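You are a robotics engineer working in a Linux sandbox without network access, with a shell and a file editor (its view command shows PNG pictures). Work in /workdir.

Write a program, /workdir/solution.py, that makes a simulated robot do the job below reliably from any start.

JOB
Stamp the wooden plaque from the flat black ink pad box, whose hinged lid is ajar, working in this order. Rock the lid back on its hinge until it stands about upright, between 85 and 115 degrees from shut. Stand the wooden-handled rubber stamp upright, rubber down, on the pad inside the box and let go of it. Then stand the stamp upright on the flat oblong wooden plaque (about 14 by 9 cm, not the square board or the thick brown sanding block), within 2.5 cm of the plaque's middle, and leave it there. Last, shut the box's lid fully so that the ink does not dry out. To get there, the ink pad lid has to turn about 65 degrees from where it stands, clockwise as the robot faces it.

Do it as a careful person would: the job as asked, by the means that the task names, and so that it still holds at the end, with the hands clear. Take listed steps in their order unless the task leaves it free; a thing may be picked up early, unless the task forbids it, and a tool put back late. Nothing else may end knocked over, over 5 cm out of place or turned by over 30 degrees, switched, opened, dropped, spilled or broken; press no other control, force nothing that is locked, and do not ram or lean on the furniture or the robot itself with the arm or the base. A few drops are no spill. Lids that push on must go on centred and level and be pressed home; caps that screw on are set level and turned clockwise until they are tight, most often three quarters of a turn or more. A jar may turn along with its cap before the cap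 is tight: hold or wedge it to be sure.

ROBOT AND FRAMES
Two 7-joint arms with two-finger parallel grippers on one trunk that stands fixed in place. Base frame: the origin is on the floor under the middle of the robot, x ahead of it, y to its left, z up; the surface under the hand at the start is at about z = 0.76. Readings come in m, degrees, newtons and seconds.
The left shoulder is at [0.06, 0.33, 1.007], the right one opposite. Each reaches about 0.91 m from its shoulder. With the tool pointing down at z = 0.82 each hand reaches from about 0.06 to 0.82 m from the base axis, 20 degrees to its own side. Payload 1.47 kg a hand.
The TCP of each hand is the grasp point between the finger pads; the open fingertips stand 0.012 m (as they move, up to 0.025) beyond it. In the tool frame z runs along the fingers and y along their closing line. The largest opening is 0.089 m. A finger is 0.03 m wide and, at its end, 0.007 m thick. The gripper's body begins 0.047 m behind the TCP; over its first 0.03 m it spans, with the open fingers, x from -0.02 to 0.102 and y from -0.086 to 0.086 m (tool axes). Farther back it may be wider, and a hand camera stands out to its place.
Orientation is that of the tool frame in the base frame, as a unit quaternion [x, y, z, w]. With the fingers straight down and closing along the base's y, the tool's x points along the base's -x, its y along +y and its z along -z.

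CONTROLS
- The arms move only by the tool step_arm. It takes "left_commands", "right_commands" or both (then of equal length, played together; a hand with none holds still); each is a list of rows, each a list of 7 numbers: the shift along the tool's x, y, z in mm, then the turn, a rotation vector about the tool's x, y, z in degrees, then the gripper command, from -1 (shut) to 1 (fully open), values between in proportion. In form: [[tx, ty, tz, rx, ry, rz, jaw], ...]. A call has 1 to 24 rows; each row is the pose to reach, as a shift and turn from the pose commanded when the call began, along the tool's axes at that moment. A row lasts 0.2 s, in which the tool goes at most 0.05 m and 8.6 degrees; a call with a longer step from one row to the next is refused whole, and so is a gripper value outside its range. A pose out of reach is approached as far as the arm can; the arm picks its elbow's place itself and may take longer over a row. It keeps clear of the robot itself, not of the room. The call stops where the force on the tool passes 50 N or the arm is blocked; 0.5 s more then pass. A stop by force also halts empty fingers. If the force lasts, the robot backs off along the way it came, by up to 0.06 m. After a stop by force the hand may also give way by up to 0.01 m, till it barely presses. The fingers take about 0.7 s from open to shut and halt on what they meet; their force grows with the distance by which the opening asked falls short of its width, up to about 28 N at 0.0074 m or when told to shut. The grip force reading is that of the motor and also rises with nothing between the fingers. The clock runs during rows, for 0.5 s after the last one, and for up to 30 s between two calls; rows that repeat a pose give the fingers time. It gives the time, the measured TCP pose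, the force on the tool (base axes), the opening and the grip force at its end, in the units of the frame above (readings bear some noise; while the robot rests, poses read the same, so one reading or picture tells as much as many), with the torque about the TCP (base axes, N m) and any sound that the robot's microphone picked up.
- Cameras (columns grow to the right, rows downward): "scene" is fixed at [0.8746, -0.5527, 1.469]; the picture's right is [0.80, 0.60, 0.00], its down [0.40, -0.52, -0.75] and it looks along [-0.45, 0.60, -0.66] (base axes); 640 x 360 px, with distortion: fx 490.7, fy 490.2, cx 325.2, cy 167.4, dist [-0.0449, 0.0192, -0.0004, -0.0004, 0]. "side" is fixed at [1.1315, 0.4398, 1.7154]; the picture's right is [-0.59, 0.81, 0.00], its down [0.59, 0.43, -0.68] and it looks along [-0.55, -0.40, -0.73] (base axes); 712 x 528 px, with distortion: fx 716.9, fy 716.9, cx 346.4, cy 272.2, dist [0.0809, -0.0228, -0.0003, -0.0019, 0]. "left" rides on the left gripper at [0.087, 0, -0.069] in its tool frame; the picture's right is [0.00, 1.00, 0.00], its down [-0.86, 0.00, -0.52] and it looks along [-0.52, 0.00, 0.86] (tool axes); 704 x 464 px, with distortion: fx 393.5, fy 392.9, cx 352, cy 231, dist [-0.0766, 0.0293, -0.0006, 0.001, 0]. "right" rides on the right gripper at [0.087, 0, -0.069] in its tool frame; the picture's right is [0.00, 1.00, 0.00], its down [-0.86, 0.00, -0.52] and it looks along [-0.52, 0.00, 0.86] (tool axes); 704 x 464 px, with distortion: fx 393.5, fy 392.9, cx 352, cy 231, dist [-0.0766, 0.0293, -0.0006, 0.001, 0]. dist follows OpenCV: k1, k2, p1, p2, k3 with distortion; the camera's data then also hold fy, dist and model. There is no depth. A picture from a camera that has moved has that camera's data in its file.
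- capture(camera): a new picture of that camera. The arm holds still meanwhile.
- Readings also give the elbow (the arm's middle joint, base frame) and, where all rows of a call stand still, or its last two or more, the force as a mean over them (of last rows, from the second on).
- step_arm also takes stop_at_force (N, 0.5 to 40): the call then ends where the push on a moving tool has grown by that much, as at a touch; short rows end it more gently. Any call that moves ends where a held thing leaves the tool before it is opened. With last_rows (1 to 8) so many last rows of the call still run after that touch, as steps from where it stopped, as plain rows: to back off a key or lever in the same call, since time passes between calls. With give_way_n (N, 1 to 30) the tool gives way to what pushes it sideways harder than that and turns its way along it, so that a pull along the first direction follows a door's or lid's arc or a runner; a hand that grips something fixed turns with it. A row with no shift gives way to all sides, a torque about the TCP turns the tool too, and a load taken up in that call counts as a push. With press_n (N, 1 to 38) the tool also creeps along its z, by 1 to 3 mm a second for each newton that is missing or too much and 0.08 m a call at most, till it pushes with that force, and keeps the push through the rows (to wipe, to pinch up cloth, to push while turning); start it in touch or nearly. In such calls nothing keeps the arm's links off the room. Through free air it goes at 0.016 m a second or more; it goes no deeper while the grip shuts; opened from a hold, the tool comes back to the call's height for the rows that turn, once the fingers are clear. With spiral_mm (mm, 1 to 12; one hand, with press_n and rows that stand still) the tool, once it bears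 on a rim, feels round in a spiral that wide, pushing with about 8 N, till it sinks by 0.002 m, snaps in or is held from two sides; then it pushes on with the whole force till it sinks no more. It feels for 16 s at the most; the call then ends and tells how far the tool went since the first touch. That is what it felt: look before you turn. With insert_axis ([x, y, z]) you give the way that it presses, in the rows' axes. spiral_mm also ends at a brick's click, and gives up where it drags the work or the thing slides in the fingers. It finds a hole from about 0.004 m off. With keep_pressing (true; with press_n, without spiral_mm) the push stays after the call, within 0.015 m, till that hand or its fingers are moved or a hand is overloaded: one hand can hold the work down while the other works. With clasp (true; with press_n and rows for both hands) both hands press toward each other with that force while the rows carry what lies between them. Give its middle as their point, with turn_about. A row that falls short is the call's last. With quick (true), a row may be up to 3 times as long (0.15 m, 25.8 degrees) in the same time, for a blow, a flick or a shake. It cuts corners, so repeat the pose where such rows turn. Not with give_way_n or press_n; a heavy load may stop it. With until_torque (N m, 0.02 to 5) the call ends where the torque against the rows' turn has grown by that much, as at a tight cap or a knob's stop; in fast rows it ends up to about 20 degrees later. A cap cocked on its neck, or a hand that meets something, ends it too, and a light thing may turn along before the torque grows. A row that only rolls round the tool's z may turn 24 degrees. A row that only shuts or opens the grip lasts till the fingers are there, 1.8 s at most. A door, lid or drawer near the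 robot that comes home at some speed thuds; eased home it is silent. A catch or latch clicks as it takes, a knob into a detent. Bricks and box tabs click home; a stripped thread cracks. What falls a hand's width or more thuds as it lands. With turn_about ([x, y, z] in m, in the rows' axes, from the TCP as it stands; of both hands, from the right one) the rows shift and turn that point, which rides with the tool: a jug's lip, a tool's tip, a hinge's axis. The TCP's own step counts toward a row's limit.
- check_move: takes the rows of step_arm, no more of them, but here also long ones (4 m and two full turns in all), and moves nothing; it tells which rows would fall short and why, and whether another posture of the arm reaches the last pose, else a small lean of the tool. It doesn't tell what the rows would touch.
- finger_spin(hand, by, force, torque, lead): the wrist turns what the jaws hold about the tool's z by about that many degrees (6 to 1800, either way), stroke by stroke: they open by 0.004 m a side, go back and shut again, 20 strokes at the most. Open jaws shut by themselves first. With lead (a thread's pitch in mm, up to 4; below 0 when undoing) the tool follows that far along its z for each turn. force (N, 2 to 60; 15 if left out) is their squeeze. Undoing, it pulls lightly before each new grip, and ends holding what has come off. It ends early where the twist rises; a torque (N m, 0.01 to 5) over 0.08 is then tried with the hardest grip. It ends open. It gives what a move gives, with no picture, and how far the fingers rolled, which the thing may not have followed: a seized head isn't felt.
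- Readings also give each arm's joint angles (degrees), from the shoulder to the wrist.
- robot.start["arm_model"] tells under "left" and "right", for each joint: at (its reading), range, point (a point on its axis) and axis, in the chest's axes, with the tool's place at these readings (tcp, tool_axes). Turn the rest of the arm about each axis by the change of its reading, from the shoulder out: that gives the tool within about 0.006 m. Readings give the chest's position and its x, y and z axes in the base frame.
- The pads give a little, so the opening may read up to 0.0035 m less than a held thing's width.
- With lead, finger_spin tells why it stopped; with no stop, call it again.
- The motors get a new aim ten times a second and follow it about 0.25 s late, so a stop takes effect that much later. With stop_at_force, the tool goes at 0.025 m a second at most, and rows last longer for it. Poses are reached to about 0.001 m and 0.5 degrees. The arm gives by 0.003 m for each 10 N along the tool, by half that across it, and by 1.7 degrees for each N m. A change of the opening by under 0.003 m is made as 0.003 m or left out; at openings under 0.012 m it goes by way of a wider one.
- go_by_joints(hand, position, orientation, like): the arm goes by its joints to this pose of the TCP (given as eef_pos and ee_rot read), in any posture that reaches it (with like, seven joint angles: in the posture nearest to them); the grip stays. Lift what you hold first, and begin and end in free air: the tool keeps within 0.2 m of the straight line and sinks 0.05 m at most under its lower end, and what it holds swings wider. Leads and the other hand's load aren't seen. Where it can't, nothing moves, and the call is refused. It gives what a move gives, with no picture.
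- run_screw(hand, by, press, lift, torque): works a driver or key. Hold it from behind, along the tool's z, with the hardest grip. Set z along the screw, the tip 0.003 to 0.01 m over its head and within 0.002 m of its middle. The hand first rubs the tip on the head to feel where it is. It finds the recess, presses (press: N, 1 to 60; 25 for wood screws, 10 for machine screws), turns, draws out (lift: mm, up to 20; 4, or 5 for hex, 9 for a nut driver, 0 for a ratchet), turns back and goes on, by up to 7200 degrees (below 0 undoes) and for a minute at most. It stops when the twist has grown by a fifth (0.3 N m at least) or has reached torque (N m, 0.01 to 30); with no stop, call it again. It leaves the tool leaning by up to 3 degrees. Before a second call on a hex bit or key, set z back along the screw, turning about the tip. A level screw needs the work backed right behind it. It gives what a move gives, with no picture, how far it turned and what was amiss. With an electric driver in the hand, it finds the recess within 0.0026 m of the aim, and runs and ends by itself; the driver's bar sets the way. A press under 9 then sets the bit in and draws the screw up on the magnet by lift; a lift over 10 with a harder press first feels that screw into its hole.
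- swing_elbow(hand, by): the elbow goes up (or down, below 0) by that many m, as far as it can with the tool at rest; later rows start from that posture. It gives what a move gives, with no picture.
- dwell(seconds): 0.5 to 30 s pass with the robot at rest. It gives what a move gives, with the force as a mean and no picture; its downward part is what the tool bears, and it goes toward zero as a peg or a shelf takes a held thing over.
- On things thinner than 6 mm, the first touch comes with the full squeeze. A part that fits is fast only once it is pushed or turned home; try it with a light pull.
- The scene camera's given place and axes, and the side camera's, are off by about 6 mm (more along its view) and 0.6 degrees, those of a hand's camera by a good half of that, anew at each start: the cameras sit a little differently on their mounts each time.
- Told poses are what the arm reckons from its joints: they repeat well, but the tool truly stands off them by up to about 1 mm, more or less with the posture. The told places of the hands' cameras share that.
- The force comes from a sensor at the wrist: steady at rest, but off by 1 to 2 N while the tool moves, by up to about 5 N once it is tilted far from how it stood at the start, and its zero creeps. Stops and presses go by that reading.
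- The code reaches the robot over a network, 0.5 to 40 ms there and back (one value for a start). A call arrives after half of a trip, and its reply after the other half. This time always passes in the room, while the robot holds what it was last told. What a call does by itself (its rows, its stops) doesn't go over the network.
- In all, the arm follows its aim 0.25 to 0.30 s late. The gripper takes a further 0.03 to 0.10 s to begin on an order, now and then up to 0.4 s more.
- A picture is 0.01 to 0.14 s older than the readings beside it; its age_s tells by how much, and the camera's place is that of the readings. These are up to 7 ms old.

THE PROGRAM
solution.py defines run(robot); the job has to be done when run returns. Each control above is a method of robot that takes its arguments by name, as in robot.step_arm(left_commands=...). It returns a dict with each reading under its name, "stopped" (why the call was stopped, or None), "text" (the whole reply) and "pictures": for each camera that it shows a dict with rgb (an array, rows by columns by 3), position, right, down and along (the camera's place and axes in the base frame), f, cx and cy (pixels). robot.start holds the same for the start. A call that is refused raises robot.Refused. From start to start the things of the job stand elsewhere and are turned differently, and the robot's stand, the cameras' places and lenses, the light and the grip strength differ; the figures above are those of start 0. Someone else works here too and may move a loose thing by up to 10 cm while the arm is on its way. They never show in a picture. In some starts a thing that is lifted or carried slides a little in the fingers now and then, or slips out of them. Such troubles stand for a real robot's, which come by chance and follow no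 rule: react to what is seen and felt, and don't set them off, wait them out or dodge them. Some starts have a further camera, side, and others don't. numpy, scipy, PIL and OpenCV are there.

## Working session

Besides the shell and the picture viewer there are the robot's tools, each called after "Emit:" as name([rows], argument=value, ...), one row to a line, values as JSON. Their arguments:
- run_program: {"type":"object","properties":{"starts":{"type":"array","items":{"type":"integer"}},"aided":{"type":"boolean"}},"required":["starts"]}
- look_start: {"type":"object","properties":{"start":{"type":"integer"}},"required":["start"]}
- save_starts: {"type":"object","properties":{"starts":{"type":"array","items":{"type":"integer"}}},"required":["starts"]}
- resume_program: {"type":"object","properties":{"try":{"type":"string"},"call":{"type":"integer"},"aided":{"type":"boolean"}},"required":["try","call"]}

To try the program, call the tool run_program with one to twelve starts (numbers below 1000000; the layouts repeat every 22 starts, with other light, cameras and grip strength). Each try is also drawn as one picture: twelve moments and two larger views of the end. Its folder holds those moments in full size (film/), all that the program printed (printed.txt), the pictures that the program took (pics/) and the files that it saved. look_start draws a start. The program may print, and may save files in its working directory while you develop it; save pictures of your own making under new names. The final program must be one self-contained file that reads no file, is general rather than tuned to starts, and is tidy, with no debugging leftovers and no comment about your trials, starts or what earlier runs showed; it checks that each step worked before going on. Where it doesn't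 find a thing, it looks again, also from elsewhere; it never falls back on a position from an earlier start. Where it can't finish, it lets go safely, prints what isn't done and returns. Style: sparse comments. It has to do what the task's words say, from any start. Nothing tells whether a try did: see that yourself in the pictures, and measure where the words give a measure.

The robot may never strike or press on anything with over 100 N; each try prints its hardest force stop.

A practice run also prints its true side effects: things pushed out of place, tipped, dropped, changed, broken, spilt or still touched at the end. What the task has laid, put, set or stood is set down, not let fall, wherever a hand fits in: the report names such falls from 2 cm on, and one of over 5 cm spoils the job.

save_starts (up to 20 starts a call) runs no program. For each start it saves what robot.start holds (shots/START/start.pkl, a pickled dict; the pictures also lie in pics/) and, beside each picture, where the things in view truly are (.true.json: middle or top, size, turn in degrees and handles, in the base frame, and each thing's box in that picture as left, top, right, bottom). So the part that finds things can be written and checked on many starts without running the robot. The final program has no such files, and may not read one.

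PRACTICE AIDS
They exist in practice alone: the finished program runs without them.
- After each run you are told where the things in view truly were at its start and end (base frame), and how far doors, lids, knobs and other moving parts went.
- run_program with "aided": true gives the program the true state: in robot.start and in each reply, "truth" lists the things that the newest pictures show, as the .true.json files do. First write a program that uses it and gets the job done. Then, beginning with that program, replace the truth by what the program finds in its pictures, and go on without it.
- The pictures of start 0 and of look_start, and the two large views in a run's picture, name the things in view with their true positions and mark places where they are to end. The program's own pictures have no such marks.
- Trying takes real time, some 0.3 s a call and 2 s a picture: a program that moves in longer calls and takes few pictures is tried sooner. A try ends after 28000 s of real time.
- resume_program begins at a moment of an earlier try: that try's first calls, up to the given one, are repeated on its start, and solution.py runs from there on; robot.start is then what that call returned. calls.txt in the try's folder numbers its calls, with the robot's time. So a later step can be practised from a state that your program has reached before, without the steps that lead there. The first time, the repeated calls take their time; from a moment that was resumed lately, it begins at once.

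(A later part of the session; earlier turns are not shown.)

```bash
cd /workdir && ls && cat build.sh && wc -l dev/* && cat dev/a_head.py dev/b_things.py
```

```text
__pycache__
a.txt
b.txt
boxes.pkl
build.sh
crop.py
dev
dev_bak1
dev_bak2
ed.py
ev1.py
ev10.py
ev11.py
ev12.py
ev13.py
ev14.py
ev15.py
ev16.py
ev17.py
ev18.py
ev19.py
ev2.py
ev20.py
ev3.py
ev4.py
ev5.py
ev6.py
ev7.py
ev8.py
ev9.py
ffit.py
fz.py
lg.sh
lib.py
m.png
m2.png
mkposes.py
mkset.py
mont.py
mounts.pkl
opt.py
ov.py
pics
poses.pkl
rp1.py
rp2.py
rp3.py
rp4.py
rp5.py
runs
set.pkl
shots
shw.py
solution.py
sp.py
start0
tab.py
#!/bin/bash
cd /workdir; cat dev/a_head.py dev/b_things.py dev/c_motion.py dev/d_plans.py dev/v_view.py dev/w_fit.py dev/x_job.py > solution.py
for f in "$@"; do cat dev/$f.py >> solution.py; done
python -m py_compile solution.py && wc -l solution.py; python -m pyflakes solution.py 2>/dev/null
   63 dev/a_head.py
  171 dev/b_things.py
   48 dev/base.py
  199 dev/c_motion.py
    5 dev/cam.py
  196 dev/d_plans.py
   28 dev/e1.py
   23 dev/e2.py
   70 dev/e3.py
   87 dev/e4.py
   19 dev/old_slid.py
  146 dev/v_view.py
  223 dev/w_fit.py
  321 dev/x_job.py
   28 dev/z_topple.py
  102 dev/z_trace.py
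 1729 total
"""Open the ink pad, ink the stamp on it, stand the stamp on the plaque and shut the pad."""
import functools
import itertools

import cv2
import numpy as np
from scipy.spatial.transform import Rotation

UP = np.array([0.0, 0.0, 1.0])
DEG = np.pi / 180
TABLE = 0.76
WORKSPACE = np.array([[0.33, -0.6], [0.93, 0.6]])


class GiveUp(Exception):
    """The job cannot be finished."""


class Setback(Exception):
    """A step went wrong; look again and retry."""


def unit(v):
    return np.asarray(v, float) / np.linalg.norm(v)


def heading(angle):
    return np.array([np.cos(angle), np.sin(angle), 0.0])


def bearing(v):
    return np.arctan2(v[1], v[0])


def turn(vector):
    return cv2.Rodrigues(np.asarray(vector, float))[0]


def turn_vector(matrix):
    return Rotation.from_matrix(matrix).as_rotvec()


def wrap(angle, period=2 * np.pi):
    return (angle + period / 2) % period - period / 2


def apart(a, b):
    return np.hypot(a[0] - b[0], a[1] - b[1])


def at_height(point, z):
    return np.array([point[0], point[1], z])


def lattice(*axes):
    return np.array(list(itertools.product(*axes)), float)


def tool_axes(yaw, lean=0.0, side=0.0):
    """Fingers down, camera toward yaw; lean tips the fingers that way, side to its left."""
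    return turn(UP * yaw) @ turn([side, 0, 0]) @ turn([0, -lean, 0]) @ np.diag([1.0, -1.0, -1.0])


# ---------------------------------------------------------------- things

CORNERS = lattice((-1, 1), (-1, 1), (-1, 1))
ALL_ROUND = np.arange(0, 360, 15) * DEG


def rings(profile, count=20):
    angles = np.arange(count) * 2 * np.pi / count
    return np.array([(r * np.cos(a), r * np.sin(a), z) for z, r in profile for a in angles])


def slab(x, y, heights, bevel=0.0013):
    return np.vstack([lattice((-x, x), (bevel - y, y - bevel), heights),
                      lattice((bevel - x, x - bevel), (-y, y), heights)])


class Thing:
    """A shape of convex parts; q holds x, y, z of its foot, its yaw, and what else can vary."""
    GROUPS, SEAMS = (0, 0, 0), []
    stamp_tip = (0, 0)

    def __init__(self, q):
        self.q = np.array(q, float)
        self.foot, self.yaw = self.q[:3], self.q[3]
        self.axes = turn(UP * self.yaw)

    def parts(self):
        return [middle + (CORNERS * half) @ axes.T for middle, axes, half in self.blocks()]

    def middle(self):
        return self.cores.mean(axis=0)

    def moved(self, shift):
        return type(self)([*(self.foot + shift), *self.q[3:]])

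    def gap_to(self, other):
        """The farthest that a vertex lies from the other's nearest one."""
        mine, theirs = np.vstack(self.parts()), np.vstack(other.parts())
        return np.linalg.norm(mine[:, None] - theirs, axis=2).min(axis=1).max()

    def settled(self, others):
        return self


class Box(Thing):
    """Yaw points from the hinge to the front; q[4] is the lid's angle."""
    name, shade, grain, trust_in_tone = "ink pad box", "dark", 0.006, 0.3
    HALF, RIM, PAD = (0.0357, 0.0547), 0.0115, 0.014
    HINGE, LID, THICK, HOLLOW = 0.0365, 0.0725, 0.006, 0.004
    SPREAD, UNMOVED, LIKELY, SURE = (0.02, 0.02, 0, 0.3, 0.4), 0.38, 0.72, 0.85

    def __init__(self, q):
        super().__init__(q)
        self.angle = self.q[4] = max(0, self.q[4])
        self.front, self.side, _ = self.axes.T
        self.pivot = self.foot - self.HINGE * self.front + self.RIM * UP
        self.top = self.foot + self.PAD * UP
        self.stamp_yaws = self.yaw + np.array([90, -90, 75, 105, -75, -105, 60, 120, -60, -120]) * DEG

    @classmethod
    def shapes(cls):
        return [cls([0, 0, TABLE, *q]) for q in lattice(range(0, 360, 15), (0, 35, 65, 100, 135)) * DEG]

    def lid_axes(self, angle):
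        c, s = np.cos(angle), np.sin(angle)
        return np.column_stack([c * self.front + s * UP, self.side, c * UP - s * self.front])

    def blocks(self):
        axes = self.lid_axes(self.angle)
        return [(self.foot + UP * self.RIM / 2, self.axes, np.array([*self.HALF, self.RIM / 2])),
                (self.pivot + axes @ [self.HINGE, 0, self.THICK - 0.0023], axes, np.array([*self.HALF, 0.0023]))]

    def parts(self):
        base, lid = super().parts()
        return [base, lid, np.vstack([base[[1, 3]] + 0.002 * self.front, base[[1, 3]], lid[:4]])]

    def bears(self, stamp):
        forth, aside, _ = np.abs((stamp.foot - self.top) @ self.axes)
        return stamp.tilt < 6 * DEG and forth < 0.012 and aside < 0.018

    def cores(self):
        return np.array([middle + s * self.side for middle, _, _ in self.blocks() for s in (-0.04, 0.04)])


class Plaque(Thing):
    name, shade, grain, trust_in_tone = "plaque", "wood", 0.006, 0.3
    HALF, HEIGHT = (0.069, 0.0443), 0.014
    SPREAD, UNMOVED, LIKELY, SURE = (0.02, 0.02, 0, 0.3), 0.54, 0.74, 0.85

    def __init__(self, q):
        super().__init__(q)
        self.top = self.foot + UP * self.HEIGHT
        self.stamp_yaws = self.yaw + ALL_ROUND

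    @classmethod
    def shapes(cls):
        return [cls([0, 0, TABLE, yaw * DEG]) for yaw in range(0, 180, 10)]

    def blocks(self):
        return [(self.top - 0.006 * UP, self.axes, np.array([*self.HALF, 0.006]))]

    def bears(self, stamp):
        return stamp.tilt < 6 * DEG and apart(stamp.foot, self.top) < 0.017

    def cores(self):
        return self.top + lattice((-0.045, 0.045), (-0.025, 0.025), (0,)) @ self.axes.T


class Spot:
    """A bare place on the table, for the stamp tipped by so much and turned to one of the yaws."""

    def __init__(self, place, tip=(0, 0), yaws=ALL_ROUND):
        self.top, self.stamp_tip, self.stamp_yaws = at_height(place, TABLE), tip, yaws


class Hold:
    """A place on the stamp's axis where it can be pinched."""

    def __init__(self, height, width):
        self.height, self.width, self.opening = height, width, width + 0.029


class Stamp(Thing):
    """Yaw runs along the block; q[4:6] tips it about its own long and short axis."""
    name, shade, grain, trust_in_tone = "stamp", "wood", 0.003, 1.0
    KNOB, ENDS, SIDES = Hold(0.058, 0.027), Hold(0.012, 0.06), Hold(0.012, 0.031)
    SPREAD, UNMOVED, LIKELY, SURE = (0.02, 0.02, 0.004, 0.4, 0.1, 0.1), 0.42, 0.63, 0.74
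    GROUPS = (0, 0, 0, 0, 1)
    SHAPE = [slab(0.0299, 0.0156, (0.0033, 0.0202)), slab(0.0297, 0.0154, (0.0202,)), slab(0.028, 0.0143, (0, 0.0033)),
             rings([(0.0202, 0.0089), (0.039, 0.0066)]),
             rings([(0.039, 0.0066), (0.057, 0.0137), (0.0615, 0.0134), (0.0667, 0.0102), (0.0676, 0.0055)])]
    SEAMS = np.flatnonzero(np.vstack(SHAPE)[:, 2] == 0.039)

    def __init__(self, q):
        super().__init__(q)
        self.axes = self.axes @ turn([*self.q[4:6], 0])
        self.tilt = np.arccos(np.clip(self.axes[2, 2], -1, 1))

    @classmethod
    def shapes(cls):
        standing = [cls([0, 0, TABLE + z, yaw * DEG, 0, 0]) for z in (0, Box.PAD) for yaw in range(0, 180, 20)]
        tips = [(25, 0), (50, 0), (72, 0), (93, 0), (114, 0), (0, 28), (0, 56), (0, 85), (0, 114)]
        tipped = [cls([0, 0, 0, *np.radians([yaw, *tip])]) for tip in tips for yaw in range(0, 360, 20)]
        return standing + [s.moved(UP * (TABLE + 0.006 - np.vstack(s.parts())[:, 2].min())) for s in tipped]

    def settled(self, others):
        """Without the noise in height and tilt, where it clearly stands flat on something."""
        if self.tilt > 6 * DEG:
            return self
        over = any(apart(self.foot, other.foot) < 0.07 for other in others if not isinstance(other, Stamp))
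        level = Box.PAD if self.foot[2] > TABLE + (0.006 if over else 0.011) else 0
        return Stamp([*self.foot[:2], TABLE + level, self.yaw, 0, 0])

    def at(self, height):
        return self.foot + height * self.axes[:, 2]

    def parts(self):
        return [self.foot + part @ self.axes.T for part in self.SHAPE]

    def blocks(self):
        return [(self.at(height), self.axes, np.array(half)) for height, half in (
            (0.01, (0.03, 0.016, 0.01)), (0.032, (0.008, 0.008, 0.012)), (0.056, (0.013, 0.013, 0.012)))]

    def cores(self):
        return self.foot + np.array([[-0.021, 0, 0.015], [0.021, 0, 0.015], [0, 0, 0.056]]) @ self.axes.T
```

```bash
cd /workdir && cat dev/c_motion.py dev/d_plans.py
```

```text
# ---------------------------------------------------------------- arms

MAX_OPENING = 0.089
TIP = 0.025
TRAVEL = TABLE + 0.17
CAMERA_PLACE = np.array([0.087, 0.0, -0.069])


def fingertip(opening):
    """How far the fingertips stand beyond the TCP; they swing back as the jaws open."""
    return TIP - 0.013 * (opening / MAX_OPENING) ** 3.5


@functools.lru_cache
def hand_points(opening):
    """Points on the fingers, their links, the gripper's body and the wrist, in the tool frame."""
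    half, tip = opening / 2, fingertip(opening)
    across = np.linspace(-0.015, 0.015, 5)
    parts = [lattice(across, (half, half + 0.007), np.linspace(tip - 0.021, tip, 6)),
             lattice(across, (half + 0.016,), np.linspace(tip - 0.045, tip - 0.022, 4)),
             lattice(across, (half + 0.015, half + 0.03), (tip - 0.06, tip - 0.05)),
             lattice(np.linspace(-0.02, 0.02, 5), np.linspace(0, 0.086, 7), (-0.047,)),
             lattice(np.linspace(0.035, 0.102, 5), (0, 0.018, 0.035), (-0.047,)),
             lattice((-0.04, 0.102), (0, 0.025, 0.05), (-0.08, -0.11)),
             lattice((-0.05, 0.05), (0, 0.05), (-0.15, -0.19, -0.23, -0.27))]
    points = np.vstack(parts)
    return np.vstack([points, points * [1, -1, 1]])


def distances(points, solids):
    """Of each point from the nearest of the blocks, given as (middle, axes, half sizes)."""
    least = np.full(len(points), np.inf)
    for middle, axes, half in solids:
        excess = np.abs((points - middle) @ axes) - half
        least = np.minimum(least, np.linalg.norm(np.maximum(excess, 0), axis=1) + np.minimum(excess.max(axis=1), 0))
    return least


def clearance(points, solids):
    return min(points[:, 2].min() - TABLE, distances(points, solids).min())


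def crowding(poses, opening, solids, margin=0.02):
    """Cost of coming near the solids, and of the gripper's body hanging low among other things."""
    shape = hand_points(opening)
    points = np.vstack([p + shape @ R.T for p, R in poses])
    gap = clearance(points, solids)
    if gap < 0.003:
        return np.inf
    body = points[np.tile(shape[:, 2] < -0.045, len(poses)), 2].min() - TABLE
    return 3 * max(0, 1 - gap / margin) ** 2 + (max(0, 0.10 - body) / 0.03) ** 2


class Arm:
    def __init__(self, robot, name):
        self.robot, self.name = robot, name
        self.jaw = 1.0
        self.reading = robot.start
        model = robot.start["arm_model"][name]
        joints, z = np.array(model["point"]), np.array(model["tool_axes"])[2]
        self.shoulder = robot.start["chest position"] + joints[1] @ np.array(robot.start["chest axes"])
        self.span = np.linalg.norm(joints[3] - joints[1]) + np.linalg.norm(joints[5] - joints[3])
        to_tcp = model["tcp"] - joints[5]
        self.wrist_back = abs(to_tcp @ z)
        self.wrist_aside = np.sqrt(to_tcp @ to_tcp - self.wrist_back ** 2)
        self.outward = np.sign(self.shoulder[1])
        yaw = self.outward * 30 * DEG
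        self.rest = at_height(self.shoulder + 0.44 * heading(yaw), TABLE + 0.27), tool_axes(yaw)
        self.signs = np.sign([model["axis"][0][2], -z @ model["axis"][6]])

    @property
    def position(self):
        return np.array(self.reading[self.name + "_eef_pos"])

    @property
    def axes(self):
        return Rotation.from_quat(self.reading[self.name + "_ee_rot"]).as_matrix()

    @property
    def opening(self):
        return self.reading[self.name + "_opening"]

    def wrist(self, p, R):
        """How far the arm has to stretch for a pose, and how far its last joint has to roll."""
        x, y, z = (p - self.wrist_back * R[:, 2] - self.shoulder) @ R
        return np.hypot(np.hypot(x, y) - self.wrist_aside, z), np.arctan2(y, x)

    def strain(self, poses):
        """Cost of holding these poses in turn; infinite if one is out of reach."""
        stretch, roll = np.array([self.wrist(p, R) for p, R in poses]).T
        spare, roll = self.span - stretch.max(), np.abs(np.unwrap(roll)).max()
        if spare < 0.012 or stretch.min() < 0.25 or roll > 155 * DEG:
            return np.inf
        return (2 * max(0, 1 - spare / 0.06) ** 2 + (max(0, roll - 90 * DEG) / (50 * DEG)) ** 2
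                + (max(0, 0.33 - stretch.min()) / 0.08) ** 2)

    def rows(self, poses):
        p0, R0 = self.position, self.axes
        rows, last = [], np.zeros(3)
        for p, R in poses:
            vector = turn_vector(R0.T @ R) / DEG
            if np.linalg.norm(vector - last) > 180:
                vector -= 360 * unit(vector)
            last = vector
            rows.append([*map(float, (p - p0) @ R0 * 1000), *map(float, vector), self.jaw])
        return rows

    def between(self, start, end, step=0.04, swing=7 * DEG):
        """Poses on the straight way to end, turning the way round that the last joint allows."""
        (p0, R0), (p1, R1) = start, end
        expected = (bearing(p1 - self.shoulder) - bearing(p0 - self.shoulder)
                    + self.wrist(p1, R1)[1] - self.wrist(p0, R0)[1])
        yaw = wrap(bearing(R1[:, 0]) - bearing(R0[:, 0]))
        if abs(yaw) > 20 * DEG:
            yaw = expected + wrap(yaw - expected)
        rest = turn_vector(turn(-UP * yaw) @ R1 @ R0.T)
        count = int(np.ceil(max(1, np.linalg.norm(p1 - p0) / step, (abs(yaw) + np.linalg.norm(rest)) / swing)))
        return [(p0 + (p1 - p0) * t, turn(UP * yaw * t) @ turn(rest * t) @ R0)
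                for t in np.arange(1, count + 1) / count]

    def through(self, waypoints, **pace):
        poses = [(self.position, self.axes)]
        for pose in waypoints:
            poses += self.between(poses[-1], pose, **pace)
        return poses[1:]

    def can_follow(self, waypoints):
        poses = self.through(waypoints)
        picks = np.unique(np.linspace(0, len(poses) - 1, 24).round().astype(int))
        try:
            reply = self.robot.check_move(**{self.name + "_commands": self.rows([poses[i] for i in picks])})
        except self.robot.Refused:
            return False
        return "fall short" not in reply["text"]

    def follow(self, poses, **options):
        """Returns why the move was stopped, or None."""
        for i in range(0, len(poses), 24):
            rows = self.rows(poses[i:i + 24])
            self.reading = self.robot.step_arm(**{self.name + "_commands": rows}, **options)
            if self.reading["stopped"]:
                return self.reading["stopped"]
            if not self.is_at(*poses[i:i + 24][-1]):
                return "out of reach"
        return None

    def is_at(self, p, R):
        return np.linalg.norm(self.position - p) < 0.005 and np.linalg.norm(turn_vector(self.axes.T @ R)) < 4 * DEG

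    def move(self, p, R=None, step=0.04, swing=7 * DEG, **options):
        return self.follow(self.through([(p, self.axes if R is None else R)], step=step, swing=swing), **options)

    def set_opening(self, opening):
        jaw = float(np.clip(2 * opening / MAX_OPENING - 1, -1, 1))
        if jaw != self.jaw:
            self.jaw = jaw
            self.reading = self.robot.step_arm(**{self.name + "_commands": [[0, 0, 0, 0, 0, 0, jaw]] * 3})

    def rise(self, height=TRAVEL):
        p = self.position
        if p[2] < height - 0.005:
            self.move(at_height(p, height), step=0.03)

    def travel(self, waypoints):
        """Go to the first pose through free air, in a posture from which the others can follow."""
        p, R = waypoints[0]
        if apart(p, self.position) < 0.02 and np.allclose(R, self.axes, atol=0.1):
            way = [(p, R)]
        else:
            self.rise()
            way = [(at_height(p, max(p[2], TRAVEL)), R), (p, R)]
        if self.can_follow(way + waypoints[1:]) and not self.follow(self.through(way)):
            # The arm may arrive in another posture than was foreseen.
            if len(waypoints) == 1 or self.can_follow(waypoints[1:]):
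                return True
        self.rise(TRAVEL + 0.05)
        above = at_height(p, max(p[2], TRAVEL + 0.05))
        return self.change_posture(above, R) and self.can_follow(waypoints) and not self.move(p, R)

    def change_posture(self, p, R):
        like = [self.signs[0] * bearing(p - self.shoulder) / DEG, 25, 0, 95, 0, 60,
                self.signs[1] * self.wrist(p, R)[1] / DEG]
        try:
            self.reading = self.robot.go_by_joints(
                hand=self.name, position=p.tolist(), orientation=Rotation.from_matrix(R).as_quat().tolist(),
                like=[float(angle) for angle in like])
        except self.robot.Refused:
            return False
        return not self.reading["stopped"]

    @property
    def parked(self):
        return np.linalg.norm(self.position - self.rest[0]) < 0.02

    def park(self):
        if not self.parked:
            self.travel([self.rest])


# ---------------------------------------------------------------- plans

LID_OPEN = 100 * DEG
OVERLAP = 0.014
HOVER = 0.07
CARRY = TABLE + 0.038


def cheapest(options, count=4):
    """The best few of (cost, ...) tuples."""
    return sorted((o for o in options if np.isfinite(o[0])), key=lambda o: o[0])[:count]


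def raised(pose, height):
    return pose[0] + UP * height, pose[1]


def viewpoints(arms, target, toward, slant, solids, grip=None):
    """Hand poses that show the target above the fingers, at a slant from the direction toward."""
    options = []
    sight = unit([-0.28 if grip else -0.40, 0, 0.92])
    wanted = -np.cos(slant) * UP - np.sin(slant) * heading(toward)
    for arm in [grip.arm] if grip else arms:
        outward = bearing(target - arm.shoulder)
        turns = lattice(range(-135, 136, 15), (-10, 5, 23, 38, 52), (-25, 0, 25)) * DEG
        if grip:
            choices = [(0, turn(UP * yaw) @ grip.axes.T) for yaw in ALL_ROUND]
        else:
            choices = [(0.3 * abs(yaw) + abs(side), tool_axes(outward + yaw, lean, side)) for yaw, lean, side in turns]
        for cost, R in choices:
            ray = R @ sight
            p = target - 0.27 * ray - R @ CAMERA_PLACE
            p -= ray * max(0, (p[2] - (TRAVEL if grip else TABLE + 0.14)) / min(ray[2], -0.1))
            cost += arm.strain([(p, R), (at_height(p, max(p[2], TRAVEL)), R)])
            cost += (np.arccos(np.clip(ray @ wanted, -1, 1)) / (12 * DEG)) ** 2
            if np.isfinite(cost):
                blocked = clearance(target - np.arange(0.03, 0.15, 0.01)[:, None] * ray, solids) < 0.015
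                options.append((cost + 20 * blocked + 0.5 * arm.parked, arm, [(p, R)]))
    return cheapest(options)


def finger_on_lid(box, angle, R, opening):
    """TCP at which the shut fingers touch the lid, from inside when opening, else from outside."""
    along, _, normal = box.lid_axes(angle).T
    down = unit(R[:, 2] - box.side * (R[:, 2] @ box.side))
    facing = np.sign(R[:, 0] @ box.front) * (-1 if opening else 1)
    if opening:
        tip = box.pivot + box.LID * along + OVERLAP * down
        tip -= normal * max(0, OVERLAP * down @ normal - box.HOLLOW)
    else:
        edge = box.pivot + box.LID * along + box.THICK * normal
        tip = edge + OVERLAP * (down if down @ normal > 0 else -along)
    p = tip - R @ [0.015 * facing, 0, TIP]
    if not opening:
        ends = p + lattice((-0.015, 0.015), (-0.007, 0.007), (TIP,)) @ R.T
        p += normal * max(0, box.THICK - ((ends - box.pivot) @ normal).min())
    return p


def lid_strokes(arms, box, end, solids):
    """Ways to push the lid to the angle end: hover, start, first touch, ..., last touch."""
    opening = end > box.angle
    angles = np.linspace(box.angle, end, int(np.ceil(abs(end - box.angle) / (3 * DEG))) + 1)
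    away = box.front * (1 if opening else -1)
    options = []
    for ramp, side, flip in lattice((22, 12, 0, -12, -24), (0, -15, 15, -28, 28, -40, 40), (0, 1)):
        R = tool_axes(box.yaw + np.pi, ramp * DEG, side * DEG) @ turn(UP * np.pi * flip)
        touches = [(finger_on_lid(box, angle, R, opening), R) for angle in angles]
        start = touches[0][0] + 0.012 * away
        if not opening:
            start += 0.008 * box.lid_axes(box.angle)[:, 2] * (box.angle < 70 * DEG)
        hover = start - HOVER * (R[:, 2] if opening and ramp > 0 else -UP)
        poses = [(hover, R), (start, R)] + touches
        cost = crowding(poses[:2] + touches[::4] + touches[-1:], 0, solids) + (side / 30) ** 2
        body = hand_points(0)
        body = body[body[:, 2] < -0.03]
        for angle, (p, _) in list(zip(angles, touches))[::4]:
            if clearance(p + body @ R.T, Box([*box.q[:4], angle]).blocks()) < 0.004:
                cost = np.inf
        # A lid that is low is lifted on the slope of the fingers, so that the box is not shoved along.
        cost += ((22 - ramp) / 14) ** 2 if opening and box.angle < 60 * DEG else (ramp / 20) ** 2
        options += [(cost + arm.strain(poses + [raised(poses[-1], HOVER)]), arm, poses) for arm in arms]
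    return cheapest(options)


def pads_clear(hold, p, R, solids):
    return clearance(p + hand_points(hold.width) @ R.T, solids) > 0.001


class Grip:
    """How the stamp lies in a hand that takes it at the pose p, R."""

    def __init__(self, arm, stamp, hold, p, R):
        self.arm, self.hold, self.origin = arm, hold, (p, R)
        self.axes = R.T @ stamp.axes
        self.middle = (stamp.middle - p) @ R
        self.parts = [(part - p) @ R for part in stamp.parts()]
        self.points = np.vstack(self.parts)

    def pose(self, site, yaw):
        """The hand's pose at which the stamp touches down on the site."""
        R = turn(UP * yaw) @ turn([*site.stamp_tip, 0]) @ self.axes.T
        return self.lifted((site.top - R @ self.middle, R), site.top[2])

    def stamp_at(self, p, R):
        """The stamp as it would stand if it were let go at this pose."""
        foot = at_height(p + R @ self.middle, p[2] + (self.points @ R[2]).min())
        return Stamp([*foot, bearing(R @ self.axes[:, 0]), 0, 0])

    def lifted(self, pose, height=CARRY):
        """The pose raised or lowered till the stamp's lowest point is at that height."""
        p, R = pose
        return at_height(p, height - (self.points @ R[2]).min()), R

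    def cost(self, pose, solids):
        lean = np.arccos(np.clip(-pose[1][2, 2], -1, 1))
        cost = self.arm.strain([pose, raised(pose, HOVER)]) + (max(0, lean - 45 * DEG) / (10 * DEG)) ** 2
        if np.isinf(cost) or lean > 63 * DEG or not pads_clear(self.hold, *pose, solids):
            return np.inf
        return cost + crowding([pose], self.hold.opening, solids)


def pinches(stamp):
    """(cost, hold, the hand's axes): by the knob, and as a last resort by the block of a tipped stamp."""
    upright = stamp.tilt < 10 * DEG
    for lean in (0, 12, 22, 30, 38, 46) if upright else range(-30, 61, 10):
        for yaw in stamp.yaw + ALL_ROUND:
            R = tool_axes(yaw, lean * DEG)
            askew = np.arcsin(min(1, abs(R[:, 1] @ stamp.axes[:, 2]))) / DEG
            if askew < 31:
                yield askew / 10 + upright * ((lean - 15) / 25) ** 2, Stamp.KNOB, R
        for hold, line in zip((Stamp.ENDS, Stamp.SIDES) * 2, [*stamp.axes.T[:2], *-stamp.axes.T[:2]]):
            if not upright and abs(line[2]) < 0.6:
                yield 8, hold, tool_axes(bearing(line) + np.pi / 2, lean * DEG, -np.arcsin(line[2]))


def grips(arms, stamp, solids):
    """Ways to take the stamp from above, with their costs; off the pads' middle where room is short."""
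    offsets = lattice((0, -0.004, 0.004, -0.0075, 0.0075), (0,), np.arange(0, 0.018, 0.0025))
    obstacles = solids + stamp.blocks()
    descent = np.arange(0, HOVER, 0.008)[:, None, None] * UP
    options = []
    for cost, hold, R in pinches(stamp):
        hand = hand_points(hold.opening)
        hand = hand[hand[:, 2] > -0.05] @ R.T
        for offset in sorted(offsets, key=np.linalg.norm):
            p = stamp.at(hold.height) - R @ (offset + [0, 0, 0.003])
            if pads_clear(hold, p, R, solids) and clearance(np.vstack(p + hand + descent), obstacles) > 0.0035:
                for arm in arms:
                    grip = Grip(arm, stamp, hold, p, R)
                    options.append((cost + 200 * np.linalg.norm(offset) + grip.cost((p, R), solids), grip))
                break
    return cheapest(options, len(options))


def placings(grip, site, solids, axes_now):
    """Hand poses that put the held stamp on the site, with their costs."""
    options = []
    for yaw in site.stamp_yaws:
        p, R = grip.pose(site, yaw)
        askew = abs(wrap(yaw - site.stamp_yaws[0], np.pi)) / (20 * DEG)
        cost = grip.cost((p, R), solids) + askew ** 2 * (1 if isinstance(site, Box) else 0.03)
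        options.append((cost + 0.2 * abs(wrap(bearing(R[:, 1]) - bearing(axes_now[:, 1]))), (p, R)))
    return cheapest(options, 3)


def transfers(arms, stamp, sites, solids, clutter):
    """Ways to take the stamp and put it on one of the sites: (cost, grip, site, the hand's pose there)."""
    return cheapest([(cost + more + clutter.under(grip.origin) + clutter.under(end), grip, site, end)
                     for (cost, grip), site in itertools.product(grips(arms, stamp, solids), sites)
                     for more, end in placings(grip, site, solids, grip.origin[1])[:1]], 6)


def carry_route(grip, start, end, box, clutter):
    """Waypoints from start to end on which the hand and the stamp pass the raised lid, low if they can."""
    shape = np.vstack([grip.parts[0], grip.points[::4], hand_points(grip.hold.width)])
    posts = [at_height(box.foot + f * box.front + s * box.side, end[0][2])
             for f, s in ((0.09, 0), (0.02, 0.11), (0.02, -0.11), (-0.08, 0.12), (-0.08, -0.12))]
    high = TABLE + Box.RIM + Box.LID + 0.02 - CARRY
    routes = [[raised(start, high), raised(end, high), end]]
    for stops in ((), (0,), (1,), (2,), (3, 1), (4, 2), (1, 3), (2, 4)):
        points = [posts[i] for i in stops] + [end[0]]
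        routes += [[(p, start[1] if i < leg else end[1]) for i, p in enumerate(points)] for leg in range(len(points))]
    options = []
    for route in routes:
        poses = [start]
        for pose in route:
            poses += grip.arm.between(poses[-1], pose, 0.015, 10 * DEG)
        gap = clearance(np.vstack([p + shape @ R.T for p, R in poses]), box.blocks()[1:])
        track = np.array([p for p, _ in poses])
        steps = np.linalg.norm(np.diff(track, axis=0), axis=1)
        cost = 5 * steps.sum() + grip.arm.strain(poses) + 5 * max(0, 1 - gap / 0.02) ** 2 + 50 * (gap < 0.005)
        options.append((cost + (6 if route is routes[0] else 30 * steps @ clutter.at(track[1:])), route))
    return min(options, key=lambda option: option[0])[1]
```

```bash
cd /workdir && cat dev/x_job.py
```

```text
# ---------------------------------------------------------------- the job

STATIONS = ((0.53, 0.24, 0), (0.62, 0.22, -35), (0.48, 0.42, 25))
SIGHTLINES = np.array([(180, 25), (110, 32), (250, 32), (0, 5)]) * DEG


class Job:
    def __init__(self, robot):
        self.robot = robot
        self.arms = [Arm(robot, "left"), Arm(robot, "right")]
        self.fixed_cameras = [name for name in ("scene", "side") if name in robot.start["pictures"]]
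        self.mounts = {arm.name: (np.zeros(6), 0.45) for arm in self.arms}
        self.known, self.fresh, self.doubted = {}, set(), []
        self.overviews, self.clutter, self.grip = [], None, None
        for arm in self.arms:
            self.calibrate(arm, robot.start["pictures"].get(arm.name))

    # Looking

    def calibrate(self, arm, picture):
        if picture and arm.opening > MAX_OPENING - 0.001 and self.mounts[arm.name][1] < 0.95:
            self.mounts[arm.name] = max(self.mounts[arm.name], fit_mount(View(picture)), key=lambda m: m[1])

    def view(self, arm):
        picture = self.robot.capture(camera=arm.name)["pictures"][arm.name]
        self.calibrate(arm, picture)
        view = View(picture, self.mounts[arm.name][0], arm.opening)
        if self.grip:
            for part in self.grip.parts:
                view.hide(view.from_tool(part))
        return view

    def survey(self, station=STATIONS[0]):
        x, y, yaw = station
        for arm in self.arms:
            arm.travel([(np.array([x, arm.outward * y, TABLE + 0.36]), tool_axes(arm.outward * yaw * DEG, 38 * DEG))])
            arm.set_opening(MAX_OPENING)
        self.overviews = [self.view(arm) for arm in self.arms]
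        self.overviews += [View(self.robot.capture(camera=name)["pictures"][name]) for name in self.fixed_cameras]
        self.clutter = Clutter(self.overviews)

    def guesses(self, kind):
        if kind in self.known:
            yield self.known[kind]
        else:
            yield from candidates(kind, self.overviews)[:2]
        for station in () if self.grip else STATIONS:
            self.survey(station)
            yield from candidates(kind, self.overviews)[:3]

    def inspect(self, guess):
        """The thing at or near the guess, as close pictures show it; None if they do not."""
        kind, views, fits = type(guess), [], []
        sightlines = list(SIGHTLINES)
        if kind is Box:
            # Seen from its front, an open box has the outline of one that faces the other way.
            sightlines[:3] = sorted(sightlines[:3], key=lambda line: abs(np.cos(line[0] - guess.yaw)))
        for toward, slant in sightlines:
            lid = self.known[Box].blocks()[1:] if kind is not Box and Box in self.known else []
            arm, _ = self.reach(viewpoints(self.arms, guess.middle, toward, slant, lid, self.grip), quietly=True)
            if arm is None:
                continue
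            if not self.grip:
                arm.set_opening(MAX_OPENING)
            views = views[-1:] + [self.view(arm)]
            fit = refine(guess, views[-1:])
            unmoved = guess is self.known.get(kind) and apart(fit.foot, guess.foot) < 0.01
            if unmoved and agreement(fit, views[-1]) > kind.SURE:
                return fit
            earlier = fits[:2]
            fits = matches(kind, views[-1], guess.middle - 0.15, guess.middle + 0.15, [guess])[:6]
            if fits:
                score, best = max((joint_fit(fit, views) for _, fit in fits + earlier), key=lambda f: f[0])
                # Against a dark floor the lid's edges are faint; less evidence will do where the box is known to be.
                expected = kind is Box and Box in self.known and apart(best.foot, self.known[Box].foot) < 0.01
                if len(views) == 2 and score > kind.LIKELY - 0.08 * expected:
                    return best
                if fits[0][0] > kind.LIKELY - 0.1:
                    guess = fits[0][1]
        return None

    def locate(self, kind):
        for guess in self.guesses(kind):
            thing = self.inspect(guess)
            if thing:
                return self.learn(thing)
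        raise (Setback if self.grip else GiveUp)(f"the {kind.name} was not found")

    def learn(self, thing):
        thing = self.known[type(thing)] = thing.settled(self.known.values())
        self.fresh.add(type(thing))
        return thing

    def recall(self, kind):
        return self.known[kind] if kind in self.fresh else self.locate(kind)

    def still_there(self, thing, view, least_seen):
        """The thing as the picture shows it, or None if that is not about where it was."""
        fit = shifted(thing, view)
        if agreement(fit, view, least_seen) > thing.UNMOVED and fit.gap_to(thing) < 0.012:
            return self.learn(fit)
        # Where a proper look has already proved such a doubt wrong, the picture is at fault.
        if any(type(other) is type(thing) and other.gap_to(thing) < 0.006 for other in self.doubted):
            return thing
        self.doubted.append(thing)
        return None

    def confirm(self, thing, arm, least_seen):
        seen = self.still_there(thing, self.view(arm), least_seen)
        if seen is None:
            raise Setback(f"the {thing.name} is no longer where it was")
        return seen

    # Moving

    def solids(self):
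        return [block for kind in (Box, Plaque) if kind in self.known for block in self.known[kind].blocks()]

    def reach(self, options, quietly=False):
        """Bring a hand to the start of the first of these (cost, arm, poses) that it can follow."""
        for index, (_, arm, poses) in enumerate(options):
            for other in self.arms:
                if other is not arm:
                    other.park()
            if arm.travel(poses):
                return arm, index
        if quietly:
            return None, None
        raise Setback("no hand reaches the place")

    def push_lid(self, box, end):
        solids = self.known[Stamp].blocks() if Stamp in self.known else []
        options = lid_strokes(self.arms, box, end, solids)
        arm, index = self.reach(options)
        seen = self.confirm(box, arm, 0.6)
        _, start, *touches = [(p + seen.foot - box.foot, R) for p, R in options[index][2]]
        arm.set_opening(0)
        if arm.move(*start, step=0.005, stop_at_force=4):
            raise Setback("the fingers met something on their way to the lid")
        self.confirm(seen, arm, 0.3)
        jammed = arm.follow(arm.through(touches[:1], step=0.004) + touches[1:], stop_at_force=8)
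        self.known[Box] = Box([*seen.q[:4], end])
        self.fresh.discard(Box)
        if jammed or end > 10 * DEG:
            arm.move(arm.position + 0.015 * unit(start[0] - touches[0][0]), step=0.01)
        return arm

    def pick_up(self, stamp, options):
        """Take the stamp in the first of these ways that a hand can follow; returns the site it is for."""
        routes = []
        for cost, grip, _, end in options:
            up = grip.lifted(grip.origin)
            route = carry_route(grip, up, grip.lifted(end), self.known[Box], self.clutter)
            routes.append((cost, grip.arm, [raised(grip.origin, HOVER), grip.origin, up, *route, end]))
        arm, index = self.reach(routes)
        _, grip, site, _ = options[index]
        arm.set_opening(grip.hold.opening)
        seen = self.confirm(stamp, arm, 0.6)
        p = grip.origin[0] + seen.at(grip.hold.height) - stamp.at(grip.hold.height)
        if arm.move(p, grip.origin[1], step=0.005, stop_at_force=4):
            if arm.position[2] > p[2] + 0.004:
                raise Setback("the fingers met something on their way to the stamp")
            arm.move(arm.position + UP * 0.004)
        self.confirm(seen, arm, 0.3)
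        arm.set_opening(0)
        self.fresh.discard(Stamp)
        self.grip = Grip(arm, seen, grip.hold, arm.position, arm.axes)
        self.carry([])
        self.carry([self.grip.lifted(self.grip.origin)], step=0.008)
        return site

    def carry(self, route, step=0.02):
        arm = self.grip.arm
        stopped = arm.follow(arm.through(route, step=step, swing=5 * DEG))
        if arm.opening < 0.005:
            self.known[Stamp] = Stamp([*at_height(arm.position, TABLE), self.known[Stamp].yaw, 0, 0])
            self.grip = None
            raise Setback("the stamp is not in the fingers")
        if abs(arm.opening - self.grip.hold.width) > 0.008:
            raise Setback("the stamp is not held properly")
        if stopped:
            raise Setback("the stamp could not be carried on")

    def bring_over(self, site):
        """Carry the stamp over the site, following it if it has been moved; the pose to set it down."""
        grip, arm = self.grip, self.grip.arm
        for _ in range(4):
            for _, end in placings(grip, site, self.solids(), arm.axes):
                route = carry_route(grip, (arm.position, arm.axes), grip.lifted(end), self.known[Box], self.clutter)
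                if arm.position[2] > TRAVEL - 0.01:
                    route = [(at_height(end[0], arm.position[2]), end[1]), grip.lifted(end)]
                if arm.can_follow(route + [end]):
                    break
            else:
                raise Setback("the hand does not reach the place for the stamp")
            self.carry(route)
            seen = site if isinstance(site, Spot) else self.still_there(site, self.view(arm), 0.3)
            if seen:
                return seen, (end[0] + seen.top - site.top, end[1])
            site = self.locate(type(site))
            self.carry([])
        raise Setback("the place for the stamp does not stay put")

    def set_down(self, end):
        grip, arm = self.grip, self.grip.arm
        self.carry([grip.lifted(end)], step=0.01)
        arm.move(*raised(end, -0.02), step=0.0015, stop_at_force=3)
        self.known[Stamp] = grip.stamp_at(arm.position, arm.axes)
        self.grip = None
        arm.set_opening(grip.hold.opening)
        arm.move(arm.position + UP * HOVER, step=0.015)
        return arm

    def move_aside(self, stamp, site):
        """Put the stamp on a bare spot: upright if a hand can, else lying with its knob toward the robot."""
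        self.survey()
        self.clutter.forget(stamp)
        solids = self.solids()
        tipped = stamp.tilt > 25 * DEG
        places = self.clutter.free_places(stamp.middle if tipped else (stamp.foot + site.top) / 2, solids)
        if tipped:
            tip = stamp.q[4:6]
            yaws = np.pi + stamp.yaw - bearing(stamp.axes[:, 2]) + np.array([0, -20, 20, -40, 40]) * DEG
            # Let go a little short of upright, it settles on its rubber and the hand can stay steep.
            plans = [[Spot(place, unit(tip) * [16 * DEG, 24 * DEG]) for place in places],
                     [Spot(place, tip, yaws) for place in places], [Spot(place, tip) for place in places]]
        else:
            plans = [[Spot(place) for place in places
                      if transfers(self.arms, Stamp([*place, 0, 0, 0]), [site], solids, self.clutter)]]
        options = [way for spots in plans for way in transfers(self.arms, stamp, spots, solids, self.clutter)]
        self.set_down(self.bring_over(self.pick_up(stamp, options))[1])
        return self.locate(Stamp)

    def stand_stamp_on(self, kind):
        site, stamp = self.recall(kind), self.recall(Stamp)
        self.recall(Box)
        for _ in range(4):
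            self.clutter.forget(stamp)
            options = transfers(self.arms, stamp, [site], self.solids(), self.clutter)
            if options and stamp.tilt < 60 * DEG:
                break
            stamp = self.move_aside(stamp, site)
        self.pick_up(stamp, options)
        site, end = self.bring_over(site)
        view = self.view(self.set_down(end))
        for thing in (site, self.known[Stamp]):
            fit = shifted(thing, view) if thing is site else refine(thing, [view])
            if agreement(fit, view, 0.6) > thing.LIKELY and fit.gap_to(thing) < 0.012:
                self.learn(fit)
            else:
                self.fresh.discard(type(thing))
        if not self.recall(kind).bears(self.recall(Stamp)):
            raise Setback(f"the stamp does not stand in the middle of the {kind.name}")

    def clear_hands(self):
        """Put back what is held and lift the hands out of the way."""
        grip, self.grip = self.grip, None
        if grip:
            arm = grip.arm
            if not arm.is_at(*grip.origin):
                arm.travel([grip.lifted(grip.origin)])
                arm.move(at_height(arm.position, grip.origin[0][2] - 0.02), step=0.002, stop_at_force=3)
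            arm.set_opening(grip.hold.opening)
        for arm in self.arms:
            arm.rise()

    # The steps

    def open_lid(self):
        box = self.recall(Box)
        if abs(box.angle - LID_OPEN) > 11 * DEG:
            self.push_lid(box, LID_OPEN)
            if abs(self.locate(Box).angle - LID_OPEN) > 11 * DEG:
                raise Setback("the lid does not stand upright")

    def ink_stamp(self):
        self.open_lid()
        self.stand_stamp_on(Box)

    def stamp_plaque(self):
        self.stand_stamp_on(Plaque)

    def shut_lid(self):
        box = self.locate(Box)
        arm = self.push_lid(box, min(5 * DEG, box.angle - DEG))
        arm.move(arm.position - UP * 0.016, step=0.0006, stop_at_force=3)
        gap = clearance(arm.position + hand_points(0) @ arm.axes.T, []) - Box.RIM - Box.THICK
        self.known[Box] = Box([*self.known[Box].q[:4], 0])
        if self.locate(Box).angle > 5 * DEG or abs(gap) > 0.003:
            raise Setback("the lid is not shut")

    def check_stamp(self):
        if not self.locate(Plaque).bears(self.locate(Stamp)):
            self.stand_stamp_on(Plaque)

    def persist(self, step, tries=7):
        for _ in range(tries):
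            try:
                return step()
            except Setback as setback:
                reason = setback
                self.clear_hands()
                self.fresh.clear()
        raise GiveUp(reason)


def run(robot):
    job = Job(robot)
    to_do = [("open the lid", job.open_lid), ("ink the stamp", job.ink_stamp),
             ("stand the stamp on the plaque", job.stamp_plaque), ("shut the lid", job.shut_lid),
             ("make sure that the stamp still stands on the plaque", job.check_stamp)]
    try:
        job.survey()
        while to_do:
            job.persist(to_do[0][1])
            to_do.pop(0)
    except (GiveUp, robot.Refused) as reason:
        print(f"Stopped: {reason}. Not done: {'; '.join(task for task, _ in to_do)}.")
    job.clear_hands()
    for arm in job.arms:
        arm.park()
```

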